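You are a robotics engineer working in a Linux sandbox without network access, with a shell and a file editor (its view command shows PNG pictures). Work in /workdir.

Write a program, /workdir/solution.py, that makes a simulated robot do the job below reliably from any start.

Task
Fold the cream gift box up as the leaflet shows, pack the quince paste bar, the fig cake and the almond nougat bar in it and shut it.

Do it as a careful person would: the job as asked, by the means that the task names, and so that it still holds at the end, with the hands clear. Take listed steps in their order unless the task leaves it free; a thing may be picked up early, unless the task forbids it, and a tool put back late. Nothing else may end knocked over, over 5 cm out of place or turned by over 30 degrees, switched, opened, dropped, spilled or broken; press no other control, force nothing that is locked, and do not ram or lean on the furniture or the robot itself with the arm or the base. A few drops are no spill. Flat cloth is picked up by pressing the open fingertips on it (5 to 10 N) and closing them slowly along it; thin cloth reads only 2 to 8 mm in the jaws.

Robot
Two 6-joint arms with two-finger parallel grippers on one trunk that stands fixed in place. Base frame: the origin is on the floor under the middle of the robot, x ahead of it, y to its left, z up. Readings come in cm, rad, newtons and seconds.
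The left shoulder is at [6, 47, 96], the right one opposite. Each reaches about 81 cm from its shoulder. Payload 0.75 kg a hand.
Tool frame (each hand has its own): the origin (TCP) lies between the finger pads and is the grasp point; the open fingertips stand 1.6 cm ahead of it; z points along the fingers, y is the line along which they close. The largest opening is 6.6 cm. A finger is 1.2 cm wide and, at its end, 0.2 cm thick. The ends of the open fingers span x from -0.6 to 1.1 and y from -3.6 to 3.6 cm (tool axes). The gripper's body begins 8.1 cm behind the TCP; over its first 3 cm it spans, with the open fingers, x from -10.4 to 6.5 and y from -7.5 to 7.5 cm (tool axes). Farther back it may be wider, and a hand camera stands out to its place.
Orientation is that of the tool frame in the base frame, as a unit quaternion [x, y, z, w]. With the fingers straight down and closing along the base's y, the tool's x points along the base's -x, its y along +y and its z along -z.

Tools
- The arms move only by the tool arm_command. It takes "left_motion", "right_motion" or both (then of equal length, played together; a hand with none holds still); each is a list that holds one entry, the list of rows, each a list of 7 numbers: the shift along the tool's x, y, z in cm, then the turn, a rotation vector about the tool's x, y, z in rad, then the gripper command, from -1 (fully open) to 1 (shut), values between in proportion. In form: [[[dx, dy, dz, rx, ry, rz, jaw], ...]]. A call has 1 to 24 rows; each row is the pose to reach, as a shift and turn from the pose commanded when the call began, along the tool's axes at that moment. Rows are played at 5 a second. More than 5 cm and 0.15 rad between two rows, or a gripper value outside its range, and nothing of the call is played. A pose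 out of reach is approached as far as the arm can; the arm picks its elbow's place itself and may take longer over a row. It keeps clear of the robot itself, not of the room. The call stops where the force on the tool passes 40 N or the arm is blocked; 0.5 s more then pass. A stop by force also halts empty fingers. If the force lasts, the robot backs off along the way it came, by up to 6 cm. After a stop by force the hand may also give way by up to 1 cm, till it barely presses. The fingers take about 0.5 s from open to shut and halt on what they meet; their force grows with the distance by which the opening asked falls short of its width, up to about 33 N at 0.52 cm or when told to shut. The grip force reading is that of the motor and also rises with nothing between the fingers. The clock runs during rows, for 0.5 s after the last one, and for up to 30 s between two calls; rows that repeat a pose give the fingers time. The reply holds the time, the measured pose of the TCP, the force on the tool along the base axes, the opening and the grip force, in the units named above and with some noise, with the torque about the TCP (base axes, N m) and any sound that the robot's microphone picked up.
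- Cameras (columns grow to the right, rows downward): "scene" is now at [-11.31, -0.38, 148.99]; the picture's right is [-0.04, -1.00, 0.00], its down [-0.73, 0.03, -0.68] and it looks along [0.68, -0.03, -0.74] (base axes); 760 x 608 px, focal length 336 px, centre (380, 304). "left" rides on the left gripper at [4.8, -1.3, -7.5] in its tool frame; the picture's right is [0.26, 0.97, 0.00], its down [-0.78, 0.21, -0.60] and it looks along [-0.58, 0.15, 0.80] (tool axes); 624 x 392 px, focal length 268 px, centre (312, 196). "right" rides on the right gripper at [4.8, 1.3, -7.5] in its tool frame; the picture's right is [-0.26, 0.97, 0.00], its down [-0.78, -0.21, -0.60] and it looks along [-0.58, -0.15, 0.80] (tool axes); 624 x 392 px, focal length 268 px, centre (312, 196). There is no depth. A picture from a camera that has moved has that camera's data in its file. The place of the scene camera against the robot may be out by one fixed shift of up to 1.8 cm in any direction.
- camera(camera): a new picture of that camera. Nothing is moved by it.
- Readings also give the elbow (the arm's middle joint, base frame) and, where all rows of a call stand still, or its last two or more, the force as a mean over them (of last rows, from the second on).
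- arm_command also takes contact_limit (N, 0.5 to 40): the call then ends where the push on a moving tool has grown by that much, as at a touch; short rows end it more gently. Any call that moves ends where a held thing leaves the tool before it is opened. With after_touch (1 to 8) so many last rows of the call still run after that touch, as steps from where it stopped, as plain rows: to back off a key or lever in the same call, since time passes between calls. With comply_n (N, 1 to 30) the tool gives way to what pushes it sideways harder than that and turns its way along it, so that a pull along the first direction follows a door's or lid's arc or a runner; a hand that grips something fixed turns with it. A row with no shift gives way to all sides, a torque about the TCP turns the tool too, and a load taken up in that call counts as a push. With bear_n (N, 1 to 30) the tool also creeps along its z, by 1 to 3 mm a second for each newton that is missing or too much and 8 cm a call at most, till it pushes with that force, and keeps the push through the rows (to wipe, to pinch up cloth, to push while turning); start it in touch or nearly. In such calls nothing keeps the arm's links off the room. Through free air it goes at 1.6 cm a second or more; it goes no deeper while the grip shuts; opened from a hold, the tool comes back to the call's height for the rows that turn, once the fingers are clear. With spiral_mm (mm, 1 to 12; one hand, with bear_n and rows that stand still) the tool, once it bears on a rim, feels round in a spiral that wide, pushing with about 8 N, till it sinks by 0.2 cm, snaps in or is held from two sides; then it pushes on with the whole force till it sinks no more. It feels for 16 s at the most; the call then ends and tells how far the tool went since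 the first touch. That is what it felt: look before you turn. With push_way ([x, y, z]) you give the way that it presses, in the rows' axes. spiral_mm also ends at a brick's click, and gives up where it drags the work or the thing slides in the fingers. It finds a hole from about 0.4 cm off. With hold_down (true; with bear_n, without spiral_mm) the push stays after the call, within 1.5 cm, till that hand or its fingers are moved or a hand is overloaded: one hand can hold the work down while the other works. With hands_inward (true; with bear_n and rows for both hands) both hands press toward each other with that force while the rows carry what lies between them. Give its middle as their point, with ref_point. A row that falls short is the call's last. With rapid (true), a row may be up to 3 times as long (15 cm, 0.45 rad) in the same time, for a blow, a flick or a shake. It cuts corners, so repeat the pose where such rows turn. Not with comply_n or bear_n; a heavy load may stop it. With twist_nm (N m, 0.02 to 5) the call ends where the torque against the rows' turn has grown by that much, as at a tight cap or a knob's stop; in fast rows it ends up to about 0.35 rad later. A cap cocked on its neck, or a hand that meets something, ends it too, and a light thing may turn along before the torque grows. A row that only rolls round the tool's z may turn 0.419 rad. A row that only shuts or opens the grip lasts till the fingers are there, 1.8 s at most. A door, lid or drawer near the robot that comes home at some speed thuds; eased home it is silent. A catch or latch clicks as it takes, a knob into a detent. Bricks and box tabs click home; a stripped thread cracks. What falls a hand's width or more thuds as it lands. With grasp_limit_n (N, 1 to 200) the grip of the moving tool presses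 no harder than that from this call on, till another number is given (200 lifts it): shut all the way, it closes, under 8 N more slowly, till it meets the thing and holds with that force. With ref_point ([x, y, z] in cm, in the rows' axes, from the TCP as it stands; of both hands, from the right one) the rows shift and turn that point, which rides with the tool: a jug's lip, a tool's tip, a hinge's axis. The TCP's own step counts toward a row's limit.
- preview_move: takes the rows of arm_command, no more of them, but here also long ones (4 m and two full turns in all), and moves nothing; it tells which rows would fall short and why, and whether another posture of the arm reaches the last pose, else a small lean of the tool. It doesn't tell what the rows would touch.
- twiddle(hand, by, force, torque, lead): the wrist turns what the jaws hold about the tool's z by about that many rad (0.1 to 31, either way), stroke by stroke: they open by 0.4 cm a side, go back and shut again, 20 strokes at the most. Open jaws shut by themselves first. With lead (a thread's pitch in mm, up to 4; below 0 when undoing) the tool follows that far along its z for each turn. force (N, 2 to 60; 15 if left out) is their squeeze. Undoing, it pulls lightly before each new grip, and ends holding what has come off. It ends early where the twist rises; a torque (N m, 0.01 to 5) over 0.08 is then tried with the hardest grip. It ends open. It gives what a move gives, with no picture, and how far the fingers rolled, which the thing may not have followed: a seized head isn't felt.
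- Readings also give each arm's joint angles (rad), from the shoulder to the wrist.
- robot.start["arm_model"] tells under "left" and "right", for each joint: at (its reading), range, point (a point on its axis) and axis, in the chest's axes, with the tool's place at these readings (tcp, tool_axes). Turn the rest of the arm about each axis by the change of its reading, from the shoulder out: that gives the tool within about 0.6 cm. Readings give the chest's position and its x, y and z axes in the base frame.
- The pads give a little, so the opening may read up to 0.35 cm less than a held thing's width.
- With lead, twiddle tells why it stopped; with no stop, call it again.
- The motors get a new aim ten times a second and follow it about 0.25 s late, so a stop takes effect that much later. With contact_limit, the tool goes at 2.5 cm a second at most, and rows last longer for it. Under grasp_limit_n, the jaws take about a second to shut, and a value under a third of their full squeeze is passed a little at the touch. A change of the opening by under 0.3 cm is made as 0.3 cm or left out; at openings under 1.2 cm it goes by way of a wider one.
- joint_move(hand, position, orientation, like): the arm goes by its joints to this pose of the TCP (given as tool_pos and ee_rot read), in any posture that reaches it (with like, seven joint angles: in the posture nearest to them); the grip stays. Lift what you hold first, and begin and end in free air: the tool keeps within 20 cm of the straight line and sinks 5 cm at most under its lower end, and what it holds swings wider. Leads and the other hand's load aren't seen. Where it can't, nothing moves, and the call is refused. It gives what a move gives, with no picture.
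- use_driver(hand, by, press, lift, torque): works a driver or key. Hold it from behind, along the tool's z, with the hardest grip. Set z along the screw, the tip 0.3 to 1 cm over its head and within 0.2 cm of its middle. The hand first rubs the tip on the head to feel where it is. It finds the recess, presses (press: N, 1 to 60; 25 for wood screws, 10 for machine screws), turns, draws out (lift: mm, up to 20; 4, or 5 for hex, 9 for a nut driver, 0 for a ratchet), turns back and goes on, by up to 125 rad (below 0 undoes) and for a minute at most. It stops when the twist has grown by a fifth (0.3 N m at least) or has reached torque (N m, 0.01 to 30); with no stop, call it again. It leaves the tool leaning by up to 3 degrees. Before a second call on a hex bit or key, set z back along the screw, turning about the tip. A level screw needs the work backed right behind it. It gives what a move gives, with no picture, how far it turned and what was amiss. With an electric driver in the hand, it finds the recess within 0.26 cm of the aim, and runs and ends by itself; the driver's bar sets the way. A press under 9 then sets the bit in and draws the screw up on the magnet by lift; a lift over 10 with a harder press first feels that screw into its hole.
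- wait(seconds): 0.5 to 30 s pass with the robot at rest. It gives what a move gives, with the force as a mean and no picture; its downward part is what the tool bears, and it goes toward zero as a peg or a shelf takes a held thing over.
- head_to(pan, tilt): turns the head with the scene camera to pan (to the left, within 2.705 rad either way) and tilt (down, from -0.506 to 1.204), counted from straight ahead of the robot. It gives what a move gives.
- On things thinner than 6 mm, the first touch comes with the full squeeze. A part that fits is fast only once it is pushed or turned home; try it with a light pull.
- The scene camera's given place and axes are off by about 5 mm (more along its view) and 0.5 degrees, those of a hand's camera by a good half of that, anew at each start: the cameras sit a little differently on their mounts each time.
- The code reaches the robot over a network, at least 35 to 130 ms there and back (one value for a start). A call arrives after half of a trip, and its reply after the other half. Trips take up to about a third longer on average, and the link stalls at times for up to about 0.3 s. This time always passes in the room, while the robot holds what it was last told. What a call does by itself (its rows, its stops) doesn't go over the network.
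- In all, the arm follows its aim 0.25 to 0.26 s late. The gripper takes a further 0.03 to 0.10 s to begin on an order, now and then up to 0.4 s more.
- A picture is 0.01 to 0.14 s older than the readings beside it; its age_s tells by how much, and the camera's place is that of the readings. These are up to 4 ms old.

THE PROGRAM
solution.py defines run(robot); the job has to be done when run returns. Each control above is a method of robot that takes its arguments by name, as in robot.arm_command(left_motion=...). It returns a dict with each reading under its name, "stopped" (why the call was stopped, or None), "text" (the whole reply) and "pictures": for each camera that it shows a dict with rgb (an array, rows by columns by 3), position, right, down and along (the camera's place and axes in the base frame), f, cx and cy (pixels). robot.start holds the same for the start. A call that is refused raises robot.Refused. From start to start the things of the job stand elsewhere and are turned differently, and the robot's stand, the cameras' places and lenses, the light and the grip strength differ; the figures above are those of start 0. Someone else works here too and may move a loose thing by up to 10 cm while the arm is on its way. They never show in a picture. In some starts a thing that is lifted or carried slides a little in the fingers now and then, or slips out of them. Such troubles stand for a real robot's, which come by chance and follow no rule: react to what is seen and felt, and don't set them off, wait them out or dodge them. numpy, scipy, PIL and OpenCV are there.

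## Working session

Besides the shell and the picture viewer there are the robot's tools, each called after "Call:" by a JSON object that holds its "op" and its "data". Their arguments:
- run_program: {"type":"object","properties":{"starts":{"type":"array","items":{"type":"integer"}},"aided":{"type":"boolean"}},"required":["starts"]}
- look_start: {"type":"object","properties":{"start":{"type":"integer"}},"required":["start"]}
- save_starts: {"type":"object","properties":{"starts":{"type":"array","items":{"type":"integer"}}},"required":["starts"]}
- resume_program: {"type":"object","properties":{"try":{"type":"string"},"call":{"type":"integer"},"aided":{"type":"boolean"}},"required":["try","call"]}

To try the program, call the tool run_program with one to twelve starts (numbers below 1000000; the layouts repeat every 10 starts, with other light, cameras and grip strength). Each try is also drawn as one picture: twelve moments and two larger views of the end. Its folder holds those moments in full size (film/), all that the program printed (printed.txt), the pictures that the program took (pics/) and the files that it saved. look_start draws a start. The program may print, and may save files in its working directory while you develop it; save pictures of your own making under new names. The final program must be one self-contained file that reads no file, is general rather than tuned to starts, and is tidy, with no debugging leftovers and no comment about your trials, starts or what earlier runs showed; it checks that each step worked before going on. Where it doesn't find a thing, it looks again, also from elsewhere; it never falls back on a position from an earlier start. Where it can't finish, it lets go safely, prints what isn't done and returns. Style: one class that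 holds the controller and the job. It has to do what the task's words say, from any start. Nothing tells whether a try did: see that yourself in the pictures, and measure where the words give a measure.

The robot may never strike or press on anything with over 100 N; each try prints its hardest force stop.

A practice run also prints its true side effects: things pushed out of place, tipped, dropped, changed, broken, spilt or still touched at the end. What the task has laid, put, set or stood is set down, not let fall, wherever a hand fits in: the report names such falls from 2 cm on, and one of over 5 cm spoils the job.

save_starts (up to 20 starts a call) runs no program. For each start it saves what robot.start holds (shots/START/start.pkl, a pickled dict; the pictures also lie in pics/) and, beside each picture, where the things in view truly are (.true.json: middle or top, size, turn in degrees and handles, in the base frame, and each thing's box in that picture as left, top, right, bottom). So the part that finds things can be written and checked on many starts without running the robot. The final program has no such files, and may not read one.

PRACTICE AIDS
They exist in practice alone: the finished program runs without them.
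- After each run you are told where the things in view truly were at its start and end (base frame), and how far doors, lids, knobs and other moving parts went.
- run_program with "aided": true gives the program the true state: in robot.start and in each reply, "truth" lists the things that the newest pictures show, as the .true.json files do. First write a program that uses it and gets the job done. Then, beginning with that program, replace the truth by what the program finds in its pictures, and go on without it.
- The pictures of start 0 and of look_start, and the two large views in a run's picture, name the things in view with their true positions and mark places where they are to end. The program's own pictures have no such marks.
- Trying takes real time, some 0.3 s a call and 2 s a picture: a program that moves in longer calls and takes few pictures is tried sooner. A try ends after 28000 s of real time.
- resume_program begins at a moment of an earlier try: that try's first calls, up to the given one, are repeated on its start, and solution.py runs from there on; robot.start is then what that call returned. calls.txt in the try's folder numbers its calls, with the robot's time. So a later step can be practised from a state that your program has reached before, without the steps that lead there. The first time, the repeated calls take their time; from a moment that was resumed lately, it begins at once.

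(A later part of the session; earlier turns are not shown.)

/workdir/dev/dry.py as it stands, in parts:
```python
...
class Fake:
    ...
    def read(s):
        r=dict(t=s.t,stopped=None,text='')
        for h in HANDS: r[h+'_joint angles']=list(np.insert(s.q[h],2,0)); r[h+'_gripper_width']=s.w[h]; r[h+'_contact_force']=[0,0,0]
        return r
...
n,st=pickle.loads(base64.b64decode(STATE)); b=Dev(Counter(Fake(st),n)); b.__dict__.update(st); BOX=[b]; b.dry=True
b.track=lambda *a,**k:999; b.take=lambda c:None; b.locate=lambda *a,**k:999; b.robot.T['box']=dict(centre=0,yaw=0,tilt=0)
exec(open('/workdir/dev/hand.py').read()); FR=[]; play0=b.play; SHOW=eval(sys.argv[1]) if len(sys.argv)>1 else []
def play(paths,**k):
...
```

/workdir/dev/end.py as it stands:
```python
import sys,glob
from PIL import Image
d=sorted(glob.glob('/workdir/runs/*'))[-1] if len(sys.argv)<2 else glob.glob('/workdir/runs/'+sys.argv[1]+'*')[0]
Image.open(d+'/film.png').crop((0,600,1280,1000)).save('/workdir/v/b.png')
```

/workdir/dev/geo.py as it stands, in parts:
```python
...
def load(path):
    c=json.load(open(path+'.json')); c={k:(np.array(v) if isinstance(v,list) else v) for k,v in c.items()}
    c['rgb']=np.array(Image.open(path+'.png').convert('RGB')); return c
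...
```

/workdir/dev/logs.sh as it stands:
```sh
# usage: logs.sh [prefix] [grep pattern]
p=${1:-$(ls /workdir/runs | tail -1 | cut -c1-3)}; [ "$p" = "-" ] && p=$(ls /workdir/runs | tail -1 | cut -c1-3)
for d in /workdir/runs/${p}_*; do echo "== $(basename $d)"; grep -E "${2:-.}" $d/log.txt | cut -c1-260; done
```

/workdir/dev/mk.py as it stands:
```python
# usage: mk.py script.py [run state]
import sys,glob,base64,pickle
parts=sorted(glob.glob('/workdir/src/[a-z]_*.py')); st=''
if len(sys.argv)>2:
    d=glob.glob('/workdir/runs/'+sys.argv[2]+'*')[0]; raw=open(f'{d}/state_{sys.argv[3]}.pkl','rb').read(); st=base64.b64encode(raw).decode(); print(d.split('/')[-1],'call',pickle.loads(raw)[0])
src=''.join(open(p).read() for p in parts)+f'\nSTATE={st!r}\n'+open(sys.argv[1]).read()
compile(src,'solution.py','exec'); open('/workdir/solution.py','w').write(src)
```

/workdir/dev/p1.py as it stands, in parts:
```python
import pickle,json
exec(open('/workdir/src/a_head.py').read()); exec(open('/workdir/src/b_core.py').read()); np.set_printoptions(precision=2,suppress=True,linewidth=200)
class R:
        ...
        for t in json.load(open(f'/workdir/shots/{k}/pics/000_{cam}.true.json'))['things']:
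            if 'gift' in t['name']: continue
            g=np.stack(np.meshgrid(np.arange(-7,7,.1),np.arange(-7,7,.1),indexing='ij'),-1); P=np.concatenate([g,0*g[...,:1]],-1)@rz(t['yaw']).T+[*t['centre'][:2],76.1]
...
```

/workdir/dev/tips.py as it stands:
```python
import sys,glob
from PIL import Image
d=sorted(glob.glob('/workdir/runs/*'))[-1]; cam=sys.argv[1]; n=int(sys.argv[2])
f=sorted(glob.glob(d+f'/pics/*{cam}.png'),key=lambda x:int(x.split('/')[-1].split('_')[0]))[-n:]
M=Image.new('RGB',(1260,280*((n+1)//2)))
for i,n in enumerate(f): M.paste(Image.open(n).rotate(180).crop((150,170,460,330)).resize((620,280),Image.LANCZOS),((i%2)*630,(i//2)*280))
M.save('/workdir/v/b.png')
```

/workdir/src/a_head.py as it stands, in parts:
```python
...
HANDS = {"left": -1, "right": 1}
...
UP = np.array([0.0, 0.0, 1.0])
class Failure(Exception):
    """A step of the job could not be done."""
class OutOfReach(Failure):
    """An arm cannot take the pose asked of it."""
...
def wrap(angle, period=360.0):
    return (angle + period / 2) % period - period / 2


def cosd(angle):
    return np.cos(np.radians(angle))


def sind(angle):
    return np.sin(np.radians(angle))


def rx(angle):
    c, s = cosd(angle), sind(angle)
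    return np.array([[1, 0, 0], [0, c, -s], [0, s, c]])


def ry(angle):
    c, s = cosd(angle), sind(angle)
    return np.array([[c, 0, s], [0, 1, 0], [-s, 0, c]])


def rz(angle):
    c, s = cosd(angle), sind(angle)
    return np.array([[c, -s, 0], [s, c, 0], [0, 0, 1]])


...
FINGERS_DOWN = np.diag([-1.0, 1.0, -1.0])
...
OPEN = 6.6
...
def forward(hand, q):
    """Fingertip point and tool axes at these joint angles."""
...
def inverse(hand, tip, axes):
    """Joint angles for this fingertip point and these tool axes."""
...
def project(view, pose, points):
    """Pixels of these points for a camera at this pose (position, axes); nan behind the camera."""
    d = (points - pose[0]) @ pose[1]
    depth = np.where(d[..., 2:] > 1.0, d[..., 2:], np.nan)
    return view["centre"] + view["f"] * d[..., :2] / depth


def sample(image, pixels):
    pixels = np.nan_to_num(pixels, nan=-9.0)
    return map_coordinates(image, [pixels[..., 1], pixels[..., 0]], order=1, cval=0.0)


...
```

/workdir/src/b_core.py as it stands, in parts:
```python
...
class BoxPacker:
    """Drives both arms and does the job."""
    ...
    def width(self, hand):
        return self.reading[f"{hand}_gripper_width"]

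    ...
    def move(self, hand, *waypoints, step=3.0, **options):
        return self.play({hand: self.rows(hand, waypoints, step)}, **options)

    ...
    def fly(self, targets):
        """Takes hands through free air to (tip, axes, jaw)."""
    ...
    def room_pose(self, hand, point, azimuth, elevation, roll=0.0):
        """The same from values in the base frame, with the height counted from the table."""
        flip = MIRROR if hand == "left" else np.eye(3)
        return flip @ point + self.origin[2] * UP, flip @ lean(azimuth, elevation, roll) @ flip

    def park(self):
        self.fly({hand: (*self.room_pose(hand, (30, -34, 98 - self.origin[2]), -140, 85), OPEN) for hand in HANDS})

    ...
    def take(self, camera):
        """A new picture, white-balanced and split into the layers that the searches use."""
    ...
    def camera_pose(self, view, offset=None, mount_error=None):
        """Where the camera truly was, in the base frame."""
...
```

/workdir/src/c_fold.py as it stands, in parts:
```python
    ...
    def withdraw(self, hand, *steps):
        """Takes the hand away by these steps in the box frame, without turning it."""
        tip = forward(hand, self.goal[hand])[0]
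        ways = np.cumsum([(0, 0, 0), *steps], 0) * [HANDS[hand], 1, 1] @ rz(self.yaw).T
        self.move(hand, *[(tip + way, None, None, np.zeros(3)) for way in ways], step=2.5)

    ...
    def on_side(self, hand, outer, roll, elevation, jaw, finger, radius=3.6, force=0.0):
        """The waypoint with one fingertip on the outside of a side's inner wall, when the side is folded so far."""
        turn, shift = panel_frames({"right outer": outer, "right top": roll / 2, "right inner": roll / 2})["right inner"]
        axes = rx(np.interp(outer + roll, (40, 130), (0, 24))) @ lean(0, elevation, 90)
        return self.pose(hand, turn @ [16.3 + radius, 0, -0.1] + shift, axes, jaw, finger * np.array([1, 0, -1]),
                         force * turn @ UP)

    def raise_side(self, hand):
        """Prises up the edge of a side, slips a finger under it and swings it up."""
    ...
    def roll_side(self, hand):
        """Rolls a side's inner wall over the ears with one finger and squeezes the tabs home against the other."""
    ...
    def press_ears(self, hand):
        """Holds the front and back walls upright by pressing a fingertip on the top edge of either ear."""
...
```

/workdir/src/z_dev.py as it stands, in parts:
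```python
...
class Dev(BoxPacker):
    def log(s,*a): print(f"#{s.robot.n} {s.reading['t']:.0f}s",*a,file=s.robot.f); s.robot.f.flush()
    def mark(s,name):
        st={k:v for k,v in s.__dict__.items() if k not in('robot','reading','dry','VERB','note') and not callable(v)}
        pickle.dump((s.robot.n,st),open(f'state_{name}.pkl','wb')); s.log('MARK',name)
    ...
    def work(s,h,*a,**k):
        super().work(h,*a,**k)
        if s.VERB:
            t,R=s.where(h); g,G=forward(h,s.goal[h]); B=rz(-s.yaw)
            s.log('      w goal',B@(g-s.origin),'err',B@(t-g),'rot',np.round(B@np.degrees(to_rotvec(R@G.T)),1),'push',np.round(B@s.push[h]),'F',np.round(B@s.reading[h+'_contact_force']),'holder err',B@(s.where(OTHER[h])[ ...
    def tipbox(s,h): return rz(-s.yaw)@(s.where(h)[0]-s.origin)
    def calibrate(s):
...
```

View /workdir/v/b.png

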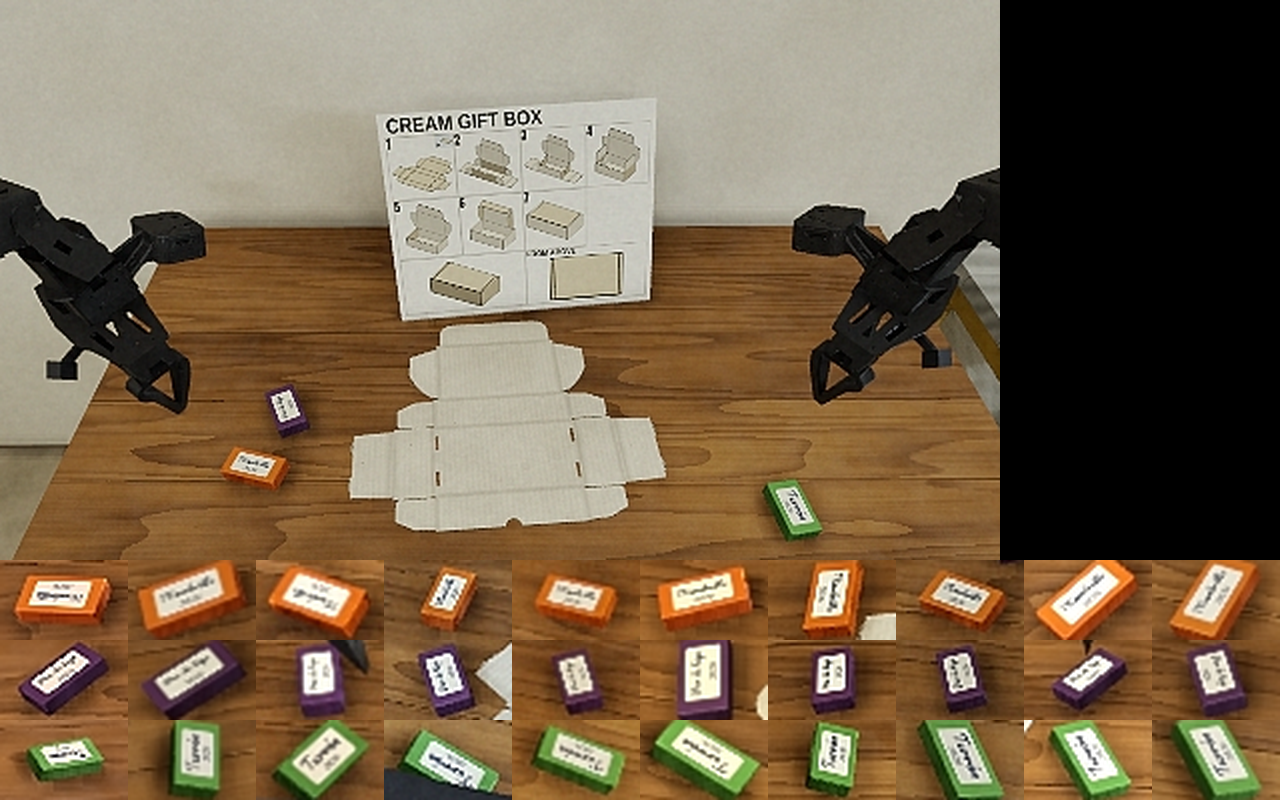

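```bash
cd /workdir && sed -i "s/if 'gift' in t\['name'\]: continue/if 'gift' in t['name'] or 'box' not in t: continue/" dev/p1.py && python3 dev/p1.py
```

```text
('qui', True) 30 [130.76   0.49   0.14] [144.27   0.52   0.18] [159.08   0.54   0.22]
('fig', True) 30 [54.72  0.53  0.89] [79.    0.61  0.96] [98.22  0.64  1.11]
('alm', True) 30 [75.22  1.34  0.69] [105.56   1.43   0.77] [123.29   1.53   0.9 ]
('wood', True) 30 [125.1    0.66   0.33   0.58   0.13] [135.97   0.69   0.38   0.61   0.18] [147.65   0.72   0.44   0.65   0.29]
('qui', False) 34 [119.71   0.42   0.11] [194.76   0.54   0.2 ] [219.94   0.58   0.26]
('fig', False) 29 [42.1   0.55  0.92] [84.2   0.6   1.05] [112.43   0.67   1.15]
('wood', False) 60 [124.65   0.66   0.35   0.53   0.16] [139.53   0.7    0.42   0.62   0.26] [153.52   0.74   0.49   0.67   0.35]
('alm', False) 27 [31.81  1.33  0.53] [100.53   1.53   0.79] [121.81   1.63   0.88][ WARN:0@5.034] global loadsave.cpp:1063 imwrite_ Unsupported depth image for selected encoder is fallbacked to CV_8U.
```

View /workdir/v/b.png

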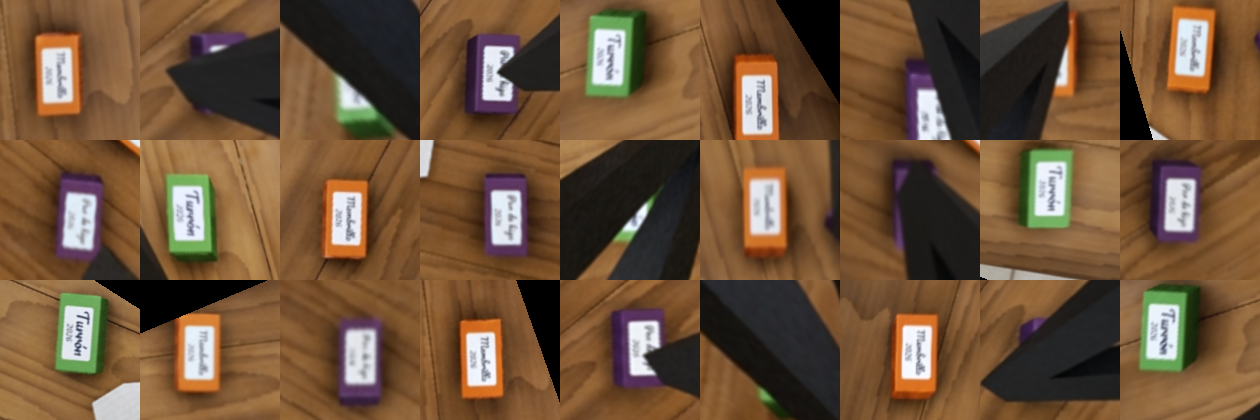

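```bash
cd /workdir && python3 - <<'E'
import pickle
s=pickle.load(open('shots/7/start.pkl','rb'))
print([ (j.get('name'),j['range']) for j in s['arm_model']['right']['joints']] if 'joints' in s['arm_model']['right'] else s['arm_model']['right'])
p='src/a_head.py'; s=open(p).read()
s+='''

# ------------------------------------------------------------------------------------- packets

WRAPPERS = {"quince paste bar": (0.585, 0.304, 0.111), "fig cake": (0.385, 0.23, 0.385),
            "almond nougat bar": (0.308, 0.452, 0.24)}  # shares of red, green and blue
PACKET = np.array([7.8, 4.2, 2.1])


def match_packet(view, pose, name, middle, span, cell, yaws):
    """Looks for a packet's top, a white label in a frame of its wrapper's colour, within span of this point.

    Returns how well it fits, and the x, y and yaw at which it fits best.
    """
    half, reach = int(4.6 / cell), int((span + 4.6) / cell)
    x, y = np.mgrid[-reach:reach + 1, -reach:reach + 1] * cell
    pixels = project(view, pose, middle + np.dstack([x, y, 0 * x]))
    rgb = np.dstack([sample(view[key], pixels) for key in ("red", "green", "blue")])
    light = rgb.sum(2)
    wrapper, white = (np.clip(1.6 - np.linalg.norm(rgb / (light[..., None] + 1) - colour, axis=2) / 0.06, 0, 1)
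                      for colour in (WRAPPERS[name], 1 / 3))
    layers = np.float32(np.dstack([wrapper, white * np.clip(light / 200 - 0.7, 0, 1)]))
    x, y = np.mgrid[-half:half + 1, -half:half + 1] * cell
    best = (0.0, None)
    for yaw in yaws:
        along, across = abs(x * cosd(yaw) + y * sind(yaw)), abs(y * cosd(yaw) - x * sind(yaw))
        top, label = (np.clip(np.minimum(part * PACKET[0] - along, part * PACKET[1] - across) / cell + 0.5, 0, 1)
                      for part in (0.5, 0.35))
        frame, label = (top - label) / (top - label).sum(), label / label.sum()
        shape = np.float32(np.dstack([frame + 0.4 * label, 0.6 * (label - frame)]))
        _, score, _, (column, row) = cv2.minMaxLoc(cv2.matchTemplate(layers, shape, cv2.TM_CCORR))
        if score > best[0]:
            best = (score, np.array([*(middle[:2] + (np.array([row, column]) + half - reach) * cell), yaw]))
    return best
'''
open(p,'w').write(s)
E
cat > src/d_pack.py <<'E'

    # ----------------------------------------------------------------------------------- packets

    def see_packet(self, name, view, near=(45.0, 0.0), span=62.0):
        """The packet's x, y and yaw, or None."""
        pose, top = self.camera_pose(view), self.origin[2] + PACKET[2]
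        score, place = match_packet(view, pose, name, np.array([*near[:2], top]), span, 0.5, range(0, 180, 15))
        if score > 0.6:
            score, place = match_packet(view, pose, name, np.array([*place[:2], top]), 1.0, 0.1,
                                        place[2] + np.arange(-15, 16, 1.5))
        self.score = score
        return place if score > 0.85 else None
E
cat > dev/p2.py <<'E'
import time
src=''.join(open(f'/workdir/src/{n}.py').read() for n in ('a_head','b_core','d_pack')); exec(src); import pickle,json
np.set_printoptions(precision=2,suppress=True,linewidth=200)
class R:
    def __init__(s,k): s.start=pickle.load(open(f'/workdir/shots/{k}/start.pkl','rb'))
    def camera(s,camera): return s.start
for k in range(30):
    b=BoxPacker(R(k)); b.origin[2]=74; out=''; t0=time.process_time()
    v=b.take('scene')
    for t in json.load(open(f'/workdir/shots/{k}/pics/000_scene.true.json'))['things']:
        if 'gift' in t['name']: continue
        p=b.see_packet(t['name'],v); s=b.score
        out+=f" | {s:.2f} "+('None' if p is None else '%.1f %.1f %.0f'%(*(p[:2]-t['centre'][:2]),wrap(p[2]-t['yaw'],180)))
        b.see_packet(t['name'],v,(45,-np.sign(t['centre'][1])*30),40); out+=' (%.2f)'%b.score
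    print(k,out,'%.1f'%(time.process_time()-t0))
E
python3 dev/p2.py
```

```text
{'at': [0.8786, 0.12793, 0.0, 1.43728, 0.00052, 1.59087, 0.87424], 'range': [[-3.05433, 3.05433], [-1.81514, 1.22173], [0.0, 0.0], [0.03491, 3.10669], [-3.05433, 3.05433], [-1.8326, 2.19911], [-3.05433, 3.05433]], 'point': [[6.0, -47.0, -4.81], [6.0, -47.0, 0.0], [6.0, -47.0, 0.0], [12.21, -39.51, 28.99], [24.98, -24.11, 29.1], [31.36, -16.41, 29.16], [31.26, -16.53, 18.69]], 'axis': [[0.0, 0.0, 1.0], [-0.7698, 0.6383, 0.0], [0.0, 0.0, 0.0], [-0.7698, 0.6383, 0.0], [0.6383, 0.7698, 0.0055], [-0.7698, 0.6383, 0.0006], [-0.0097, -0.0108, -0.9999]], 'slides': [False, False, False, False, False, False, False], 'tcp': [31.18, -16.63, 9.19], 'tool_axes': [[-1.0, -0.0035, 0.0089], [-0.0036, 0.9999, -0.0108], [-0.0089, -0.0108, -0.9999]]}
0  | 1.08 1.4 1.3 5 (0.44) | 1.13 1.2 1.3 -0 (0.42) | 1.07 2.4 -0.6 -1 (0.54) 0.7
1  | 1.08 0.6 0.8 -0 (0.47) | 1.09 0.3 0.6 -2 (0.47) | 1.19 0.4 0.1 -0 (0.49) 0.8
2  | 1.06 1.4 0.6 0 (0.48) | 1.05 2.0 0.3 -0 (0.48) | 1.27 0.9 -0.5 -0 (0.51) 0.7
3  | 0.87 0.3 0.3 -10 (0.46) | 1.17 0.2 0.5 0 (0.46) | 1.01 0.2 -0.4 2 (0.46) 0.7
4  | 1.16 45.2 -11.5 -18 (0.45) | 0.76 None (0.45) | 1.13 0.6 -1.2 -0 (0.46) 0.7
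5  | 1.05 0.5 0.2 1 (0.46) | 1.12 0.4 0.0 1 (0.46) | 1.22 0.7 -0.4 0 (0.51) 0.7
6  | 1.14 40.5 -1.7 8 (0.49) | 1.06 1.1 0.2 0 (0.49) | 1.28 1.2 -0.5 0 (0.47) 0.7
7  | 1.01 -0.5 -0.2 3 (0.48) | 0.97 -0.5 -0.3 0 (0.48) | 1.30 -0.3 -1.4 2 (0.45) 0.7
8  | 1.05 -0.2 0.7 0 (0.47) | 1.02 -0.6 0.4 -2 (0.47) | 1.21 -0.4 0.4 0 (0.48) 0.7
9  | 1.05 0.1 1.2 -2 (0.49) | 0.89 -0.1 1.2 0 (0.49) | 1.25 0.3 0.6 -0 (0.49) 0.8
10  | 1.03 0.7 0.8 0 (0.46) | 1.02 0.7 0.8 -0 (0.46) | 1.09 1.4 -0.4 0 (0.54) 0.8
11  | 1.11 -0.4 0.6 -0 (0.47) | 1.12 -0.4 0.5 -2 (0.47) | 1.22 -1.1 -0.1 1 (0.50) 0.7
12  | 1.12 1.1 1.6 0 (0.89) | 1.06 1.5 1.4 -0 (0.51) | 1.30 0.6 0.5 1 (0.48) 0.8
13  | 1.06 0.6 2.0 0 (0.45) | 1.09 0.1 1.8 0 (0.45) | 1.16 0.1 0.9 0 (0.46) 0.7
14  | 1.02 1.8 0.5 2 (0.48) | 0.89 1.9 0.4 -0 (0.48) | 1.17 1.7 -1.0 -0 (0.46) 0.7
15  | 0.98 0.5 -0.5 1 (0.45) | 1.11 0.4 -0.7 1 (0.45) | 1.18 1.1 -1.6 0 (0.48) 0.8
16  | 1.04 0.3 0.6 -1 (0.48) | 0.88 0.2 0.3 -1 (0.48) | 1.22 -0.1 -0.2 -2 (0.49) 0.8
17  | 0.93 0.6 0.4 2 (0.45) | 0.69 None (0.45) | 1.10 0.6 -0.9 0 (0.49) 0.8
18  | 1.09 1.6 0.6 0 (0.48) | 0.94 2.6 0.3 3 (0.48) | 1.29 1.7 -0.6 -2 (0.48) 0.8
19  | 0.93 0.6 0.5 2 (0.44) | 0.93 0.9 0.6 0 (0.44) | 1.14 0.9 -0.7 -0 (0.46) 0.8
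20  | 1.02 -0.4 0.3 2 (0.44) | 1.01 -0.6 0.1 -4 (0.44) | 1.12 -43.1 84.4 -40 (1.12) 0.8
21  | 0.95 1.1 0.4 4 (0.43) | 1.10 1.1 0.4 0 (0.43) | 1.17 1.2 -1.3 -0 (0.49) 0.8
22  | 1.06 0.0 -0.9 0 (0.49) | 0.97 -0.1 -1.1 -2 (0.49) | 1.28 0.0 -1.5 1 (0.48) 0.8
23  | 0.96 1.4 1.4 -6 (0.48) | 1.18 0.8 1.4 0 (0.48) | 1.04 0.9 0.1 2 (0.49) 0.8
24  | 1.10 0.3 1.0 2 (0.47) | 1.14 0.4 1.0 1 (0.47) | 1.20 0.8 -0.5 -0 (0.46) 0.8
25  | 1.00 -0.1 0.1 -0 (0.46) | 1.05 -0.2 0.0 1 (0.46) | 1.21 -0.4 0.1 0 (0.47) 0.8
26  | 1.23 0.5 0.6 0 (0.52) | 1.00 0.3 0.4 -1 (0.49) | 1.35 0.5 -0.3 0 (0.46) 0.8
27  | 1.08 0.8 1.4 2 (0.47) | 1.06 0.9 1.1 -2 (0.47) | 1.24 0.4 -0.1 0 (0.49) 0.8
28  | 0.94 1.0 0.7 0 (0.49) | 1.04 1.5 0.6 -4 (0.49) | 1.22 1.7 -0.4 0 (0.47) 0.8
29  | 1.03 -0.2 0.4 -3 (0.45) | 0.90 -0.3 0.4 0 (0.45) | 1.14 -0.3 -0.1 -0 (0.45) 0.7
```

```bash
cd /workdir && python3 - <<'E'
p='src/a_head.py'; s=open(p).read()
old=s[s.index("    half, reach = int(4.6 / cell)"):s.index("    x, y = np.mgrid[-reach")]
s=s.replace(old,"    half, reach = int(6 / cell), int((span + 6) / cell)\n")
old=s[s.index("        frame, label = (top - label)"):s.index("        _, score, _, (column, row) = cv2.minMaxLoc(cv2.matchTemplate(layers")]
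s=s.replace(old,"""        round_it = np.maximum(along - PACKET[0] / 2, across - PACKET[1] / 2) > 1.4
        frame, label, round_it = (mask / mask.sum() for mask in (top - label, label, round_it))
        shape = np.float32(np.dstack([frame + 0.2 * label - round_it, 0.8 * label - 0.6 * frame - 0.2 * round_it]))
""")
open(p,'w').write(s)
E
sed -i 's/score > 0.85/score > 0.68/; s/score > 0.6:/score > 0.5:/' src/d_pack.py; python3 dev/p2.py | cut -c1-110
```

```text
0  | 1.22 1.3 1.2 2 (0.67) | 1.32 1.2 1.3 -0 (0.67) | 1.24 2.4 -0.6 0 (0.72) 0.8
1  | 1.19 0.6 0.7 -0 (0.70) | 1.27 0.4 0.6 -2 (0.71) | 1.38 0.5 0.1 1 (0.72) 0.9
2  | 1.20 1.4 0.6 0 (0.72) | 1.23 2.0 0.3 -0 (0.73) | 1.47 0.9 -0.5 -0 (0.75) 0.9
3  | 0.99 0.2 0.2 -4 (0.70) | 1.33 0.2 0.5 0 (0.70) | 1.20 0.2 -0.4 2 (0.66) 1.0
4  | 1.03 0.6 0.0 2 (0.68) | 0.95 0.7 -0.1 -0 (0.69) | 1.32 0.7 -1.2 -0 (0.72) 0.9
5  | 1.08 0.5 0.1 -2 (0.70) | 1.30 0.4 0.0 1 (0.71) | 1.41 0.7 -0.5 0 (0.73) 0.9
6  | 1.15 1.0 0.4 -1 (0.66) | 1.25 1.1 0.2 0 (0.74) | 1.48 1.3 -0.6 -2 (0.68) 0.9
7  | 1.13 -0.6 -0.2 2 (0.73) | 1.16 -0.5 -0.3 0 (0.74) | 1.49 -0.3 -1.4 2 (0.67) 1.0
8  | 1.22 -0.2 0.7 0 (0.71) | 1.19 -0.5 0.4 -2 (0.71) | 1.39 -0.4 0.4 0 (0.74) 1.0
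9  | 1.18 0.0 1.1 0 (0.72) | 1.09 0.0 1.2 0 (0.73) | 1.45 0.3 0.6 -0 (0.71) 1.0
10  | 1.11 0.7 0.8 -1 (0.64) | 1.20 0.7 0.8 -0 (0.69) | 1.26 1.4 -0.4 0 (0.74) 1.0
11  | 1.22 -0.4 0.6 -2 (0.72) | 1.31 -0.4 0.5 -2 (0.72) | 1.41 -1.1 -0.1 1 (0.71) 1.0
12  | 1.14 1.1 1.7 -1 (0.69) | 1.25 1.6 1.5 1 (0.74) | 1.48 0.6 0.5 1 (0.71) 1.0
13  | 0.94 0.6 2.0 3 (0.73) | 1.26 0.1 1.8 0 (0.73) | 1.35 0.1 0.9 0 (0.72) 1.0
14  | 1.05 1.7 0.4 2 (0.70) | 1.09 1.9 0.4 -0 (0.71) | 1.36 1.8 -1.0 -0 (0.64) 1.0
15  | 1.02 0.5 -0.5 1 (0.70) | 1.29 0.5 -0.6 1 (0.70) | 1.37 1.1 -1.6 0 (0.69) 1.0
16  | 1.10 0.2 0.6 -1 (0.69) | 1.07 0.2 0.3 -1 (0.71) | 1.42 -0.1 -0.2 -2 (0.70) 1.0
17  | 1.00 0.6 0.4 2 (0.68) | 0.88 0.6 0.2 2 (0.69) | 1.29 0.6 -0.9 0 (0.70) 1.0
18  | 1.21 1.6 0.6 0 (0.72) | 1.11 2.6 0.4 3 (0.72) | 1.47 1.7 -0.6 -2 (0.73) 1.0
19  | 1.10 0.6 0.4 2 (0.69) | 1.12 0.9 0.5 0 (0.69) | 1.34 0.9 -0.7 -0 (0.74) 0.9
20  | 1.17 -0.4 0.3 0 (0.67) | 1.19 -0.5 0.2 -2 (0.67) | 1.26 0.0 -0.5 0 (0.87) 0.9
21  | 1.09 1.0 0.4 -2 (0.70) | 1.27 1.1 0.4 0 (0.70) | 1.36 1.2 -1.3 -0 (0.74) 0.9
22  | 1.11 0.0 -0.9 0 (0.73) | 1.17 0.0 -1.1 -2 (0.73) | 1.47 0.0 -1.5 1 (0.69) 1.0
23  | 1.05 1.4 1.4 0 (0.70) | 1.34 0.8 1.4 0 (0.70) | 1.23 0.9 0.1 2 (0.74) 1.0
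24  | 1.22 0.3 0.9 2 (0.71) | 1.33 0.4 1.0 1 (0.71) | 1.40 0.8 -0.5 -0 (0.67) 1.0
25  | 1.04 -0.1 0.1 -2 (0.71) | 1.22 -0.2 0.0 1 (0.71) | 1.40 -0.4 0.1 0 (0.71) 1.0
26  | 1.12 0.3 0.5 -1 (0.62) | 1.19 0.4 0.4 -1 (0.74) | 1.54 0.5 -0.3 0 (0.70) 1.0
27  | 1.20 0.7 1.3 2 (0.72) | 1.26 0.9 1.1 -2 (0.72) | 1.43 0.4 -0.1 0 (0.71) 0.9
28  | 1.05 1.0 0.6 2 (0.71) | 1.19 1.7 0.8 -2 (0.71) | 1.41 1.7 -0.4 0 (0.71) 0.9
29  | 1.16 -0.2 0.4 0 (0.69) | 1.10 -0.3 0.4 0 (0.69) | 1.33 -0.3 -0.1 -0 (0.63) 1.0
```

```bash
cd /workdir && cat > src/d_pack.py <<'E'

    # ----------------------------------------------------------------------------------- packets

    def see_packet(self, name, view, near=(42.0, 0.0), span=58.0):
        """The packet's x, y and yaw, or None."""
        pose, top = self.camera_pose(view), self.origin[2] + PACKET[2]
        score, place = match_packet(view, pose, name, np.array([*near[:2], top]), span, 0.5, range(0, 180, 15))
        if score > 0.6:
            score, place = match_packet(view, pose, name, np.array([*place[:2], top]), 1.0, 0.1,
                                        place[2] + np.arange(-15, 16, 1.5))
        return place if score > 0.82 else None

    def find_packets(self):
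        """Finds the packets with the scene camera; for one that is hidden, the hands go and look as well."""
        found = {}
        for spot in (None, (27, -42), (38, -22), (48, -36), (24, -26)):
            if spot:
                self.fly({hand: (*self.room_pose(hand, (*spot, 25), -165, 80), OPEN) for hand in HANDS})
            for camera in ("scene", *HANDS) if spot else ("scene",):
                view = self.take(camera)
                places = {name: self.see_packet(name, view) for name in WRAPPERS if name not in found}
                found.update({name: place for name, place in places.items() if place is not None})
                if len(found) == len(WRAPPERS):
                    return found
        raise Failure(" and ".join(f"the {name}" for name in WRAPPERS if name not in found) + " cannot be found")

    def plan_carry(self, hand, place, target, holds):
        """The first of these holds (tool axes in the packet's frame) that the arm can keep all the way, and the turn."""
        least = wrap(target[2] - place[2], 180)
        for hold, turn in itertools.product(holds, (least, least - np.copysign(180, least))):
            try:
                q = np.array([inverse(hand, np.array([*(place + part * (target - place))[:2], self.origin[2] + z]),
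                                      rz(target[2] - (1 - part) * turn) @ hold)
                              for part in np.linspace(0, 1, 7) for z in (0, 9)])
            except OutOfReach:
                continue
            if abs(np.diff(q, axis=0)).max() < 1.0 and abs(q[:, 5]).max() < 2.8 and q[:, 1].max() < 1.12:
                return hold, turn
        raise OutOfReach(f"the {hand} hand has no way to carry a packet there")

    def pick(self, hand, name, place, axes):
        """Looks at the packet from close by and takes it gently by its long sides; False if it is not there."""
        def over(height):
            return np.array([*place[:2], self.origin[2] + height])

        self.fly({hand: (over(12), axes, OPEN)})
        for _ in range(4):
            self.move(hand, (over(5), axes, OPEN), step=2.0, settle=True)
            seen = self.see_packet(name, self.take(hand), place, 7.0)
            if seen is None or abs(wrap(seen[2] - place[2], 180)) > 12:
                break
            axes, shift, place = rz(wrap(seen[2] - place[2], 180)) @ axes, np.hypot(*(seen - place)[:2]), seen
            if shift < 1.2:
                self.move(hand, (over(3), axes), (over(0.8),), step=1.0, settle=True)
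                self.move(hand, (None, None, 0.0), hold=7, grasp_limit_n=4.5)
                if abs(self.width(hand) - PACKET[1]) < 0.6:
                    return True
                break
        self.move(hand, (None, None, OPEN), (forward(hand, self.goal[hand])[0] + 9 * UP,), grasp_limit_n=200)
        return False

    def carry(self, name, place, target, holds, height, floor=0.0):
        """Takes a packet from its place to the target (x, y, yaw), at this height; False if it did not get there."""
        hand = "left" if place[1] > 0 else "right"
        hold, turn = self.plan_carry(hand, place, target, holds)
        if not self.pick(hand, name, place, rz(target[2] - turn) @ hold):
            return False
        tip, down = forward(hand, self.goal[hand])[0], np.array([*target[:2], self.origin[2] + 0.8 + floor])
        held = (self.move(hand, (tip + height * UP,), (down + height * UP, rz(target[2]) @ hold), step=2.0, settle=True)
                and self.width(hand) > PACKET[1] - 0.6
                and self.move(hand, (down + UP,), (down,), step=0.8, hold=1))
        self.move(hand, (None, None, PACKET[1] + 0.8), hold=2)
        self.move(hand, (forward(hand, self.goal[hand])[0] + 9 * UP,), step=2.0)
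        self.move(hand, (None, None, OPEN), grasp_limit_n=200)
        return held

    def clear_room(self):
        """Lays the packets out of the way of the hands and of the blank, lengthwise as they are to lie in the box."""
        holds = [rz(flip) @ rx(tilt) @ ry(slant) @ FINGERS_DOWN for tilt in (0, 10, -10, 20, -20)
                 for slant in (0, 15, -15, 30, -30) for flip in (0, 180)]
        for _ in range(9):
            places = self.find_packets()
            astray = [name for name, (x, y, yaw) in places.items()
                      if not (42 < abs(y) < 52 and 27 < x < 57 and abs(wrap(yaw, 180)) < 25)]
            if not astray:
                return places
            name = astray[0]
            spots = [np.array([x, np.copysign(46, places[name][1]), 0]) for x in range(30, 56, 2)]
            target = min(spots, key=lambda spot: abs(spot[0] - places[name][0]) + 100 * sum(
                max(0, 11 - np.hypot(*(spot - place)[:2])) for other, place in places.items() if other != name))
            self.carry(name, places[name], target, holds, 3.0)
            self.park()
        raise Failure("the packets could not be laid out of the way")
E
python3 - <<'E'
p='src/b_core.py'; s=open(p).read()
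s=s.replace("(30, -34, 98 - self.origin[2]), -140, 85)","(27, -41, 99 - self.origin[2]), -160, 85)")
open(p,'w').write(s)
p='src/z_dev.py'; s=open(p).read()
s=s.replace("    def tipbox(s,h)","""    def see_packet(s,name,view,*a):
        p=super().see_packet(name,view,*a); t=s.robot.T.get(name)
        if p is None: s.log('   see',name[:3],view['camera'],'None',t and t['centre'])
        elif t and a: s.log('   see',name[:3],view['camera'],'err',p[:2]-t['centre'][:2],round(wrap(p[2]-t['yaw'],180),1))
        return p
    def pick(s,hand,name,*a):
        ok=super().pick(hand,name,*a); s.log('pick',name[:3],ok,'width',s.width(hand),'grip',s.reading.get(hand+'_grip_force')); return ok
    def carry(s,name,place,target,*a,**k):
        ok=super().carry(name,place,target,*a,**k); s.robot.camera(camera='scene'); t=s.robot.T.get(name,{}); s.log('carry',name[:3],ok,place,'->',target,'true',t.get('centre'),t.get('yaw'),t.get('tilt')); return ok
    def tipbox(s,h)""")
open(p,'w').write(s)
E
cat > dev/s13.py <<'E'
def script(b):
    b.withdraw('left',(0,0,8),(10,0,6)); b.withdraw('right',(4,0,8)); b.park()
    b.clear_room(); b.mark('clear')
    b.raise_side('left')
    L='left'
    b.work(L, [b.on_side(L, outer, 0, 28, OPEN, 1, 3.2) for outer in (70, 50, 35)] + [b.on_side(L, 30, 0, 35, OPEN, 1, 9.5), b.on_side(L, 34, 0, 35, 5.0, -1, 7.5)], 2.5)
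    b.folds['left outer']=43
    b.withdraw('right',(0,0,9)); b.mark('up')
    b.press_ears('right'); b.mark('pressed')
    b.roll_side('left'); b.mark('rolled')
E
python3 - <<'E'
p='/workdir/dev/dry.py'; s=open(p).read()
s=s.replace("exec(open('/workdir/dev/hand.py')","""PK={'quince paste bar':np.array([36.7,33.9,75.]),'fig cake':np.array([46.9,31.6,27.]),'almond nougat bar':np.array([30,-37.5,9.])}
if os.environ.get('PARKED'): PK={'quince paste bar':np.array([36.,46,0.]),'fig cake':np.array([48,46,0.]),'almond nougat bar':np.array([30,-46,0.])}
b.see_packet=lambda name,*a:PK[name]; carry0=b.carry; width0=b.width
def carry(name,place,target,*a,**k):
    b.width=lambda h:4.1; r=carry0(name,place,target,*a,**k); b.width=width0; PK[name]=target; return r
b.carry=carry
exec(open('/workdir/dev/hand.py')""",1)
s=s.replace("b.take=lambda c:None","b.take=lambda c:{'camera':c}")
open(p,'w').write(s)
E
python3 dev/mk.py dev/s13.py 038 ears && python3 dev/dry.py 2>&1 | head -12 | cut -c1-200; CHECK=0 python3 dev/dry.py | tail -3
```

```text
038_start7 call 159
#160 withdraw 13 L.f-|left outer:-0.0@1 L.f+|left outer:0.1@1 L.f+|left top:0.7@1 L.f-|left top:0.8@1
#202 raise_side/prise 3 L.f+|left inner:0.6@2
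#203 raise_side/prise 12 L.f+|left inner:-0.1@7 L.f-|left top:0.7@3 L.f-|left inner:0.7@3 L.f-|left outer:0.8@7
#213 raise_side 11 L.f+|left inner:-0.2@7
#227 press_ears 3 R.f+|right front ear:0.7@2 R.f-|right back ear:0.7@2
#228 press_ears 7 R.f+|right front ear:-0.2@3 R.f-|right back ear:-0.2@3
#232 press_ears 8 R.f-|right back ear:0.1@1 R.f+|right front ear:0.1@1
#236 roll_side 11 R.rail|lid:-0.4@1 R.rail|right wing:-0.4@1 R.rail|tuck:-0.1@1 L.f-|left inner:-0.0@3 L.f+|left inner:-0.1@9
#240 roll_side 4 R.rail|lid:-0.4@1 R.rail|right wing:-0.4@1 R.rail|tuck:-0.1@1
#244 roll_side 4 R.rail|lid:-0.4@1 R.rail|right wing:-0.4@1 R.rail|tuck:-0.1@1 L.d405|tuck:0.5@3
#248 roll_side 3 R.rail|lid:-0.4@1 R.rail|right wing:-0.4@1 R.rail|tuck:-0.1@1 L.d405|tuck:0.4@1 L.rail|R.d405:0.7@2 L.f+|left front ear:0.7@2
#252 roll_side 3 R.rail|lid:-0.4@1 R.rail|right wing:-0.4@1 R.rail|tuck:-0.1@1 L.f+|left front ear:-0.1@2 L.d405|tuck:0.4@1 L.f+|left back ear:0.1@2
dry ok, calls 121 time 137
```

Call:
{"op": "resume_program", "data": {"try": "038_start7", "call": 159, "aided": true}}

```text
start 7: the program ran to its end; ended at 420 s after 100 calls; force stops 0; side effects: gift right front ear is still touched; picture: runs/040_start7/film.png
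truly, at the start (base frame, cm): cream gift box middle [37.3, -10.1, 74.1], turned -60.0 degrees; quince paste bar middle [36.7, 33.9, 75.0], turned -105.0 degrees; cream gift box inside top [37.6, -9.9, 74.3], turned -60.0 degrees; fig cake middle [46.9, 31.6, 75.0], turned 27.0 degrees; almond nougat bar middle [30.0, -37.5, 75.0], turned -171.0 degrees; cream gift box left inner wall middle [27.8, 6.3, 74.1], turned to 0.0 degrees (shut 90.0, open 0.0); cream gift box left wall top middle [29.3, 3.8, 74.1], turned to 0.0 degrees (shut 90.0, open 0.0); cream gift box left back ear middle [38.2, 4.9, 74.1], turned to 0.0 degrees (shut 90.0, open 0.0); cream gift box front wall middle [30.1, -14.3, 74.1], turned to 0.0 degrees (shut 90.0, open 0.0); cream gift box left outer wall middle [30.8, 1.2, 74.1], turned to -0.0 degrees (shut 90.0, open 0.0); cream gift box right front ear middle [36.4, -25.0, 74.1], turned to -0.0 degrees (shut 90.0, open 0.0); cream gift box left lid wing middle [46.2, 8.0, 74.1], turned to 0.0 degrees (shut 90.0, open 0.0); cream gift box right outer wall middle [43.8, -21.3, 74.1], turned to -0.0 degrees (shut 90.0, open 0.0); cream gift box left front ear middle [23.9, -3.4, 74.1], turned to -0.0 degrees (shut 90.0, open 0.0); cream gift box right wall top middle [45.3, -23.9, 74.1], turned to 0.0 degrees (shut 90.0, open 0.0); cream gift box back wall middle [44.6, -5.8, 74.1], turned to -0.0 degrees (shut 90.0, open 0.0)
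truly, at the end (base frame, cm): cream gift box middle [39.3, 0.2, 74.1], turned -92.0 degrees; quince paste bar middle [36.0, 46.3, 75.0], turned -179.0 degrees; cream gift box inside top [39.7, 0.2, 74.3], turned -92.0 degrees; fig cake middle [48.0, 46.4, 75.0], turned 1.0 degrees; almond nougat bar middle [31.1, -45.7, 75.0], turned -180.0 degrees; cream gift box right front ear middle [35.8, -9.7, 76.6], turned to 88.9 degrees (shut 90.0, open 0.0); cream gift box right back ear middle [42.6, -10.4, 77.0], turned to 77.5 degrees (shut 90.0, open 0.0); cream gift box left wall top middle [39.6, 10.3, 79.6], turned to 64.9 degrees (shut 90.0, open 0.0); cream gift box right outer wall middle [38.9, -12.8, 74.2], turned to 1.0 degrees (shut 90.0, open 0.0); cream gift box left lid wing middle [46.3, 11.0, 85.2], turned to 16.6 degrees (shut 90.0, open 0.0); cream gift box left inner wall middle [39.6, 9.3, 77.2], turned to 100.5 degrees (shut 90.0, open 0.0); cream gift box right wall top middle [38.8, -15.8, 74.3], turned to 0.9 degrees (shut 90.0, open 0.0); cream gift box left outer wall middle [39.7, 10.6, 76.8], turned to 89.4 degrees (shut 90.0, open 0.0); cream gift box left front ear middle [36.5, 10.3, 76.6], turned to 89.5 degrees (shut 90.0, open 0.0); cream gift box right lid wing middle [46.1, -11.1, 85.1], turned to 0.1 degrees (shut 90.0, open 0.0); cream gift box left back ear middle [43.2, 10.1, 77.0], turned to 89.5 degrees (shut 90.0, open 0.0)
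truly, parts that move: cream gift box left inner wall turns from 90 (shut) to 0 (open) degrees: 0 at the start, -0.1 to 110.9 on the way, 100.5 at the end; cream gift box left wall top turns from 90 (shut) to 0 (open) degrees: 0 at the start, 0 to 70.1 on the way, 64.9 at the end; cream gift box left back ear turns from 90 (shut) to 0 (open) degrees: 0 at the start, 0 to 90 on the way, 89.5 at the end; cream gift box front wall turns from 90 (shut) to 0 (open) degrees: 0 at the start, 0 to 92.4 on the way, 91.7 at the end; cream gift box left outer wall turns from 90 (shut) to 0 (open) degrees: -0 at the start, -0 to 90.5 on the way, 89.4 at the end; cream gift box right front ear turns from 90 (shut) to 0 (open) degrees: -0 at the start, -0 to 89.1 on the way, 88.9 at the end; cream gift box left lid wing turns from 90 (shut) to 0 (open) degrees: 0 at the start, 0 to 18.4 on the way, 16.6 at the end; cream gift box right outer wall turns from 90 (shut) to 0 (open) degrees: -0 at the start, -0 to 1 on the way, 1 at the end
```

```bash
cd /workdir && sh dev/logs.sh | tail -42
```

```text
== 040_start7
#166 287s    see qui left err [-0.1 -0.2] -1.5
#168 291s pick qui True width 4.12 grip 6.0
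#174 301s carry qui True [36.6 33.7 75. ] -> [36. 46.  0.] true [36.0, 46.3, 75.0] -179.0 0
#179 308s    see fig left err [-0.1 -0.4] -1.5
#181 312s pick fig True width 4.09 grip 6.0
#187 321s carry fig True [46.8 31.2 25.5] -> [48. 46.  0.] true [48.0, 46.4, 75.0] 1.0 0
#192 328s    see alm right err [-1.  -0.3] 0.0
#194 332s pick alm True width 4.12 grip 10.3
#200 339s carry alm True [ 29.  -37.8   9. ] -> [ 30. -46.   0.] true [31.1, -45.7, 75.0] -180.0 0
#202 341s MARK clear
#210 356s    look 275 err [-0.39 -0.32] -1.0 {}
#215 366s    prised Louter:0 Ltop:0 Linner:3 box [38.6, 0.3, 74.1] -90.0 F [ 5  7 -4] [ 3 -3 20]
#222 379s    up Louter:89 Ltop:8 Linner:9 Lfe:89 Lbe:89 front:67 back:64 box [38.6, 0.3, 74.1] -90.0 F [-4 -4  4] [ 5 -2 20]
#224 384s MARK up
#230 395s    look 301 err [-0.25 -0.53] -0.3 {}
#231 395s    hover front:~66 back:~62 Rfe:78 Rbe:78 box [38.7, 0.4, 74.1] -90.0 F [-1 -2  2] [ 6 -6  0]
#234 399s    touch front:67 back:66 Rfe:83 Rbe:82 box [38.8, 0.4, 74.1] -89.0 F [ 0 -2  2] [10 -8 26]
#236 401s    pressed front:92 back:83 Rfe:86 Rbe:85 box [38.8, 0.4, 74.1] -89.0 F [0 0 2] [ 0  0 29]
#236 401s MARK pressed
#238 404s    up Louter:90 Ltop:8 Linner:10 Lfe:90 Lbe:90 front:~88 back:~78 box [39.3, 0.3, 74.1] -92.0 F [ 0  1 -5] [ 0  0 24]
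#240 406s    roll 50 Louter:90 Ltop:34 Linner:17 Lfe:90 Lbe:90 front:~88 back:~78 box [39.3, 0.3, 74.1] -92.0 F [-4 -2  4] [ 0  0 25]
#242 407s    roll 80 Louter:90 Ltop:64 Linner:17 Lfe:90 Lbe:90 front:~88 back:~78 box [39.3, 0.3, 74.1] -92.0 F [-4 -4  3] [-1  0 24]
#244 409s    roll 105 Louter:90 Ltop:70 Linner:38 Lfe:90 Lbe:90 front:~88 back:~78 box [39.3, 0.3, 74.1] -92.0 F [-5 -3  2] [ 0  1 25]
#244 409s MARK astride
#246 411s    roll 120 Louter:90 Ltop:70 Linner:49 Lfe:90 Lbe:90 front:92 back:~79 box [39.3, 0.3, 74.1] -92.0 F [-5 -5  5] [ 0  0 24]
#248 412s    roll 135 Louter:90 Ltop:70 Linner:64 Lfe:90 Lbe:90 front:92 back:~79 box [39.3, 0.3, 74.1] -92.0 F [2 0 5] [ 1  0 23]
#250 413s    roll 150 Louter:90 Ltop:70 Linner:77 Lfe:90 Lbe:90 front:92 back:~79 box [39.3, 0.3, 74.1] -92.0 F [3 0 5] [ 1  0 24]
#252 414s    roll 165 Louter:90 Ltop:70 Linner:92 Lfe:90 Lbe:90 front:92 back:~79 box [39.3, 0.3, 74.1] -92.0 F [2 0 5] [ 0  0 23]
#254 416s    roll 175 Louter:90 Ltop:69 Linner:104 Lfe:90 Lbe:90 front:~87 back:~79 box [39.3, 0.2, 74.1] -92.0 F [2 1 3] [ 1  0 23]
#256 417s    squeezed 0.83 Louter:90 Ltop:69 Linner:111 Lfe:90 Lbe:90 front:~87 back:~79 box [39.3, 0.2, 74.1] -92.0 F [ 6  4 -4] [ 0  0 25]
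#256 417s MARK squeezed
#259 420s    released Louter:89 Ltop:65 Linner:101 Lfe:90 Lbe:90 front:~87 back:~79 box [39.3, 0.2, 74.1] -92.0 F [ 0  0 -5] [ 0  0 24]
#259 420s MARK rolled
```

```bash
cd /workdir && ls runs/040_start7/pics | grep png | tail -22 | tr '\n' ' '; python3 dev/tips.py right 4; cp v/b.png v/a.png; python3 dev/end.py; python3 - <<'E'
from PIL import Image
a=Image.open('/workdir/v/a.png'); b=Image.open('/workdir/v/b.png'); M=Image.new('RGB',(1280,a.height+b.height)); M.paste(a,(0,0)); M.paste(b,(0,a.height)); M.save('/workdir/v/b.png')
E
```

```text
242_scene.png 244_scene.png 251_scene.png 252_left.png 257_scene.png 264_scene.png 271_scene.png 272_right.png 273_right.png 276_right.png 278_right.png 280_scene.png 282_scene.png 284_scene.png 286_scene.png 288_scene.png 290_scene.png 292_scene.png 294_scene.png 296_scene.png 298_scene.png 301_scene.png 
```

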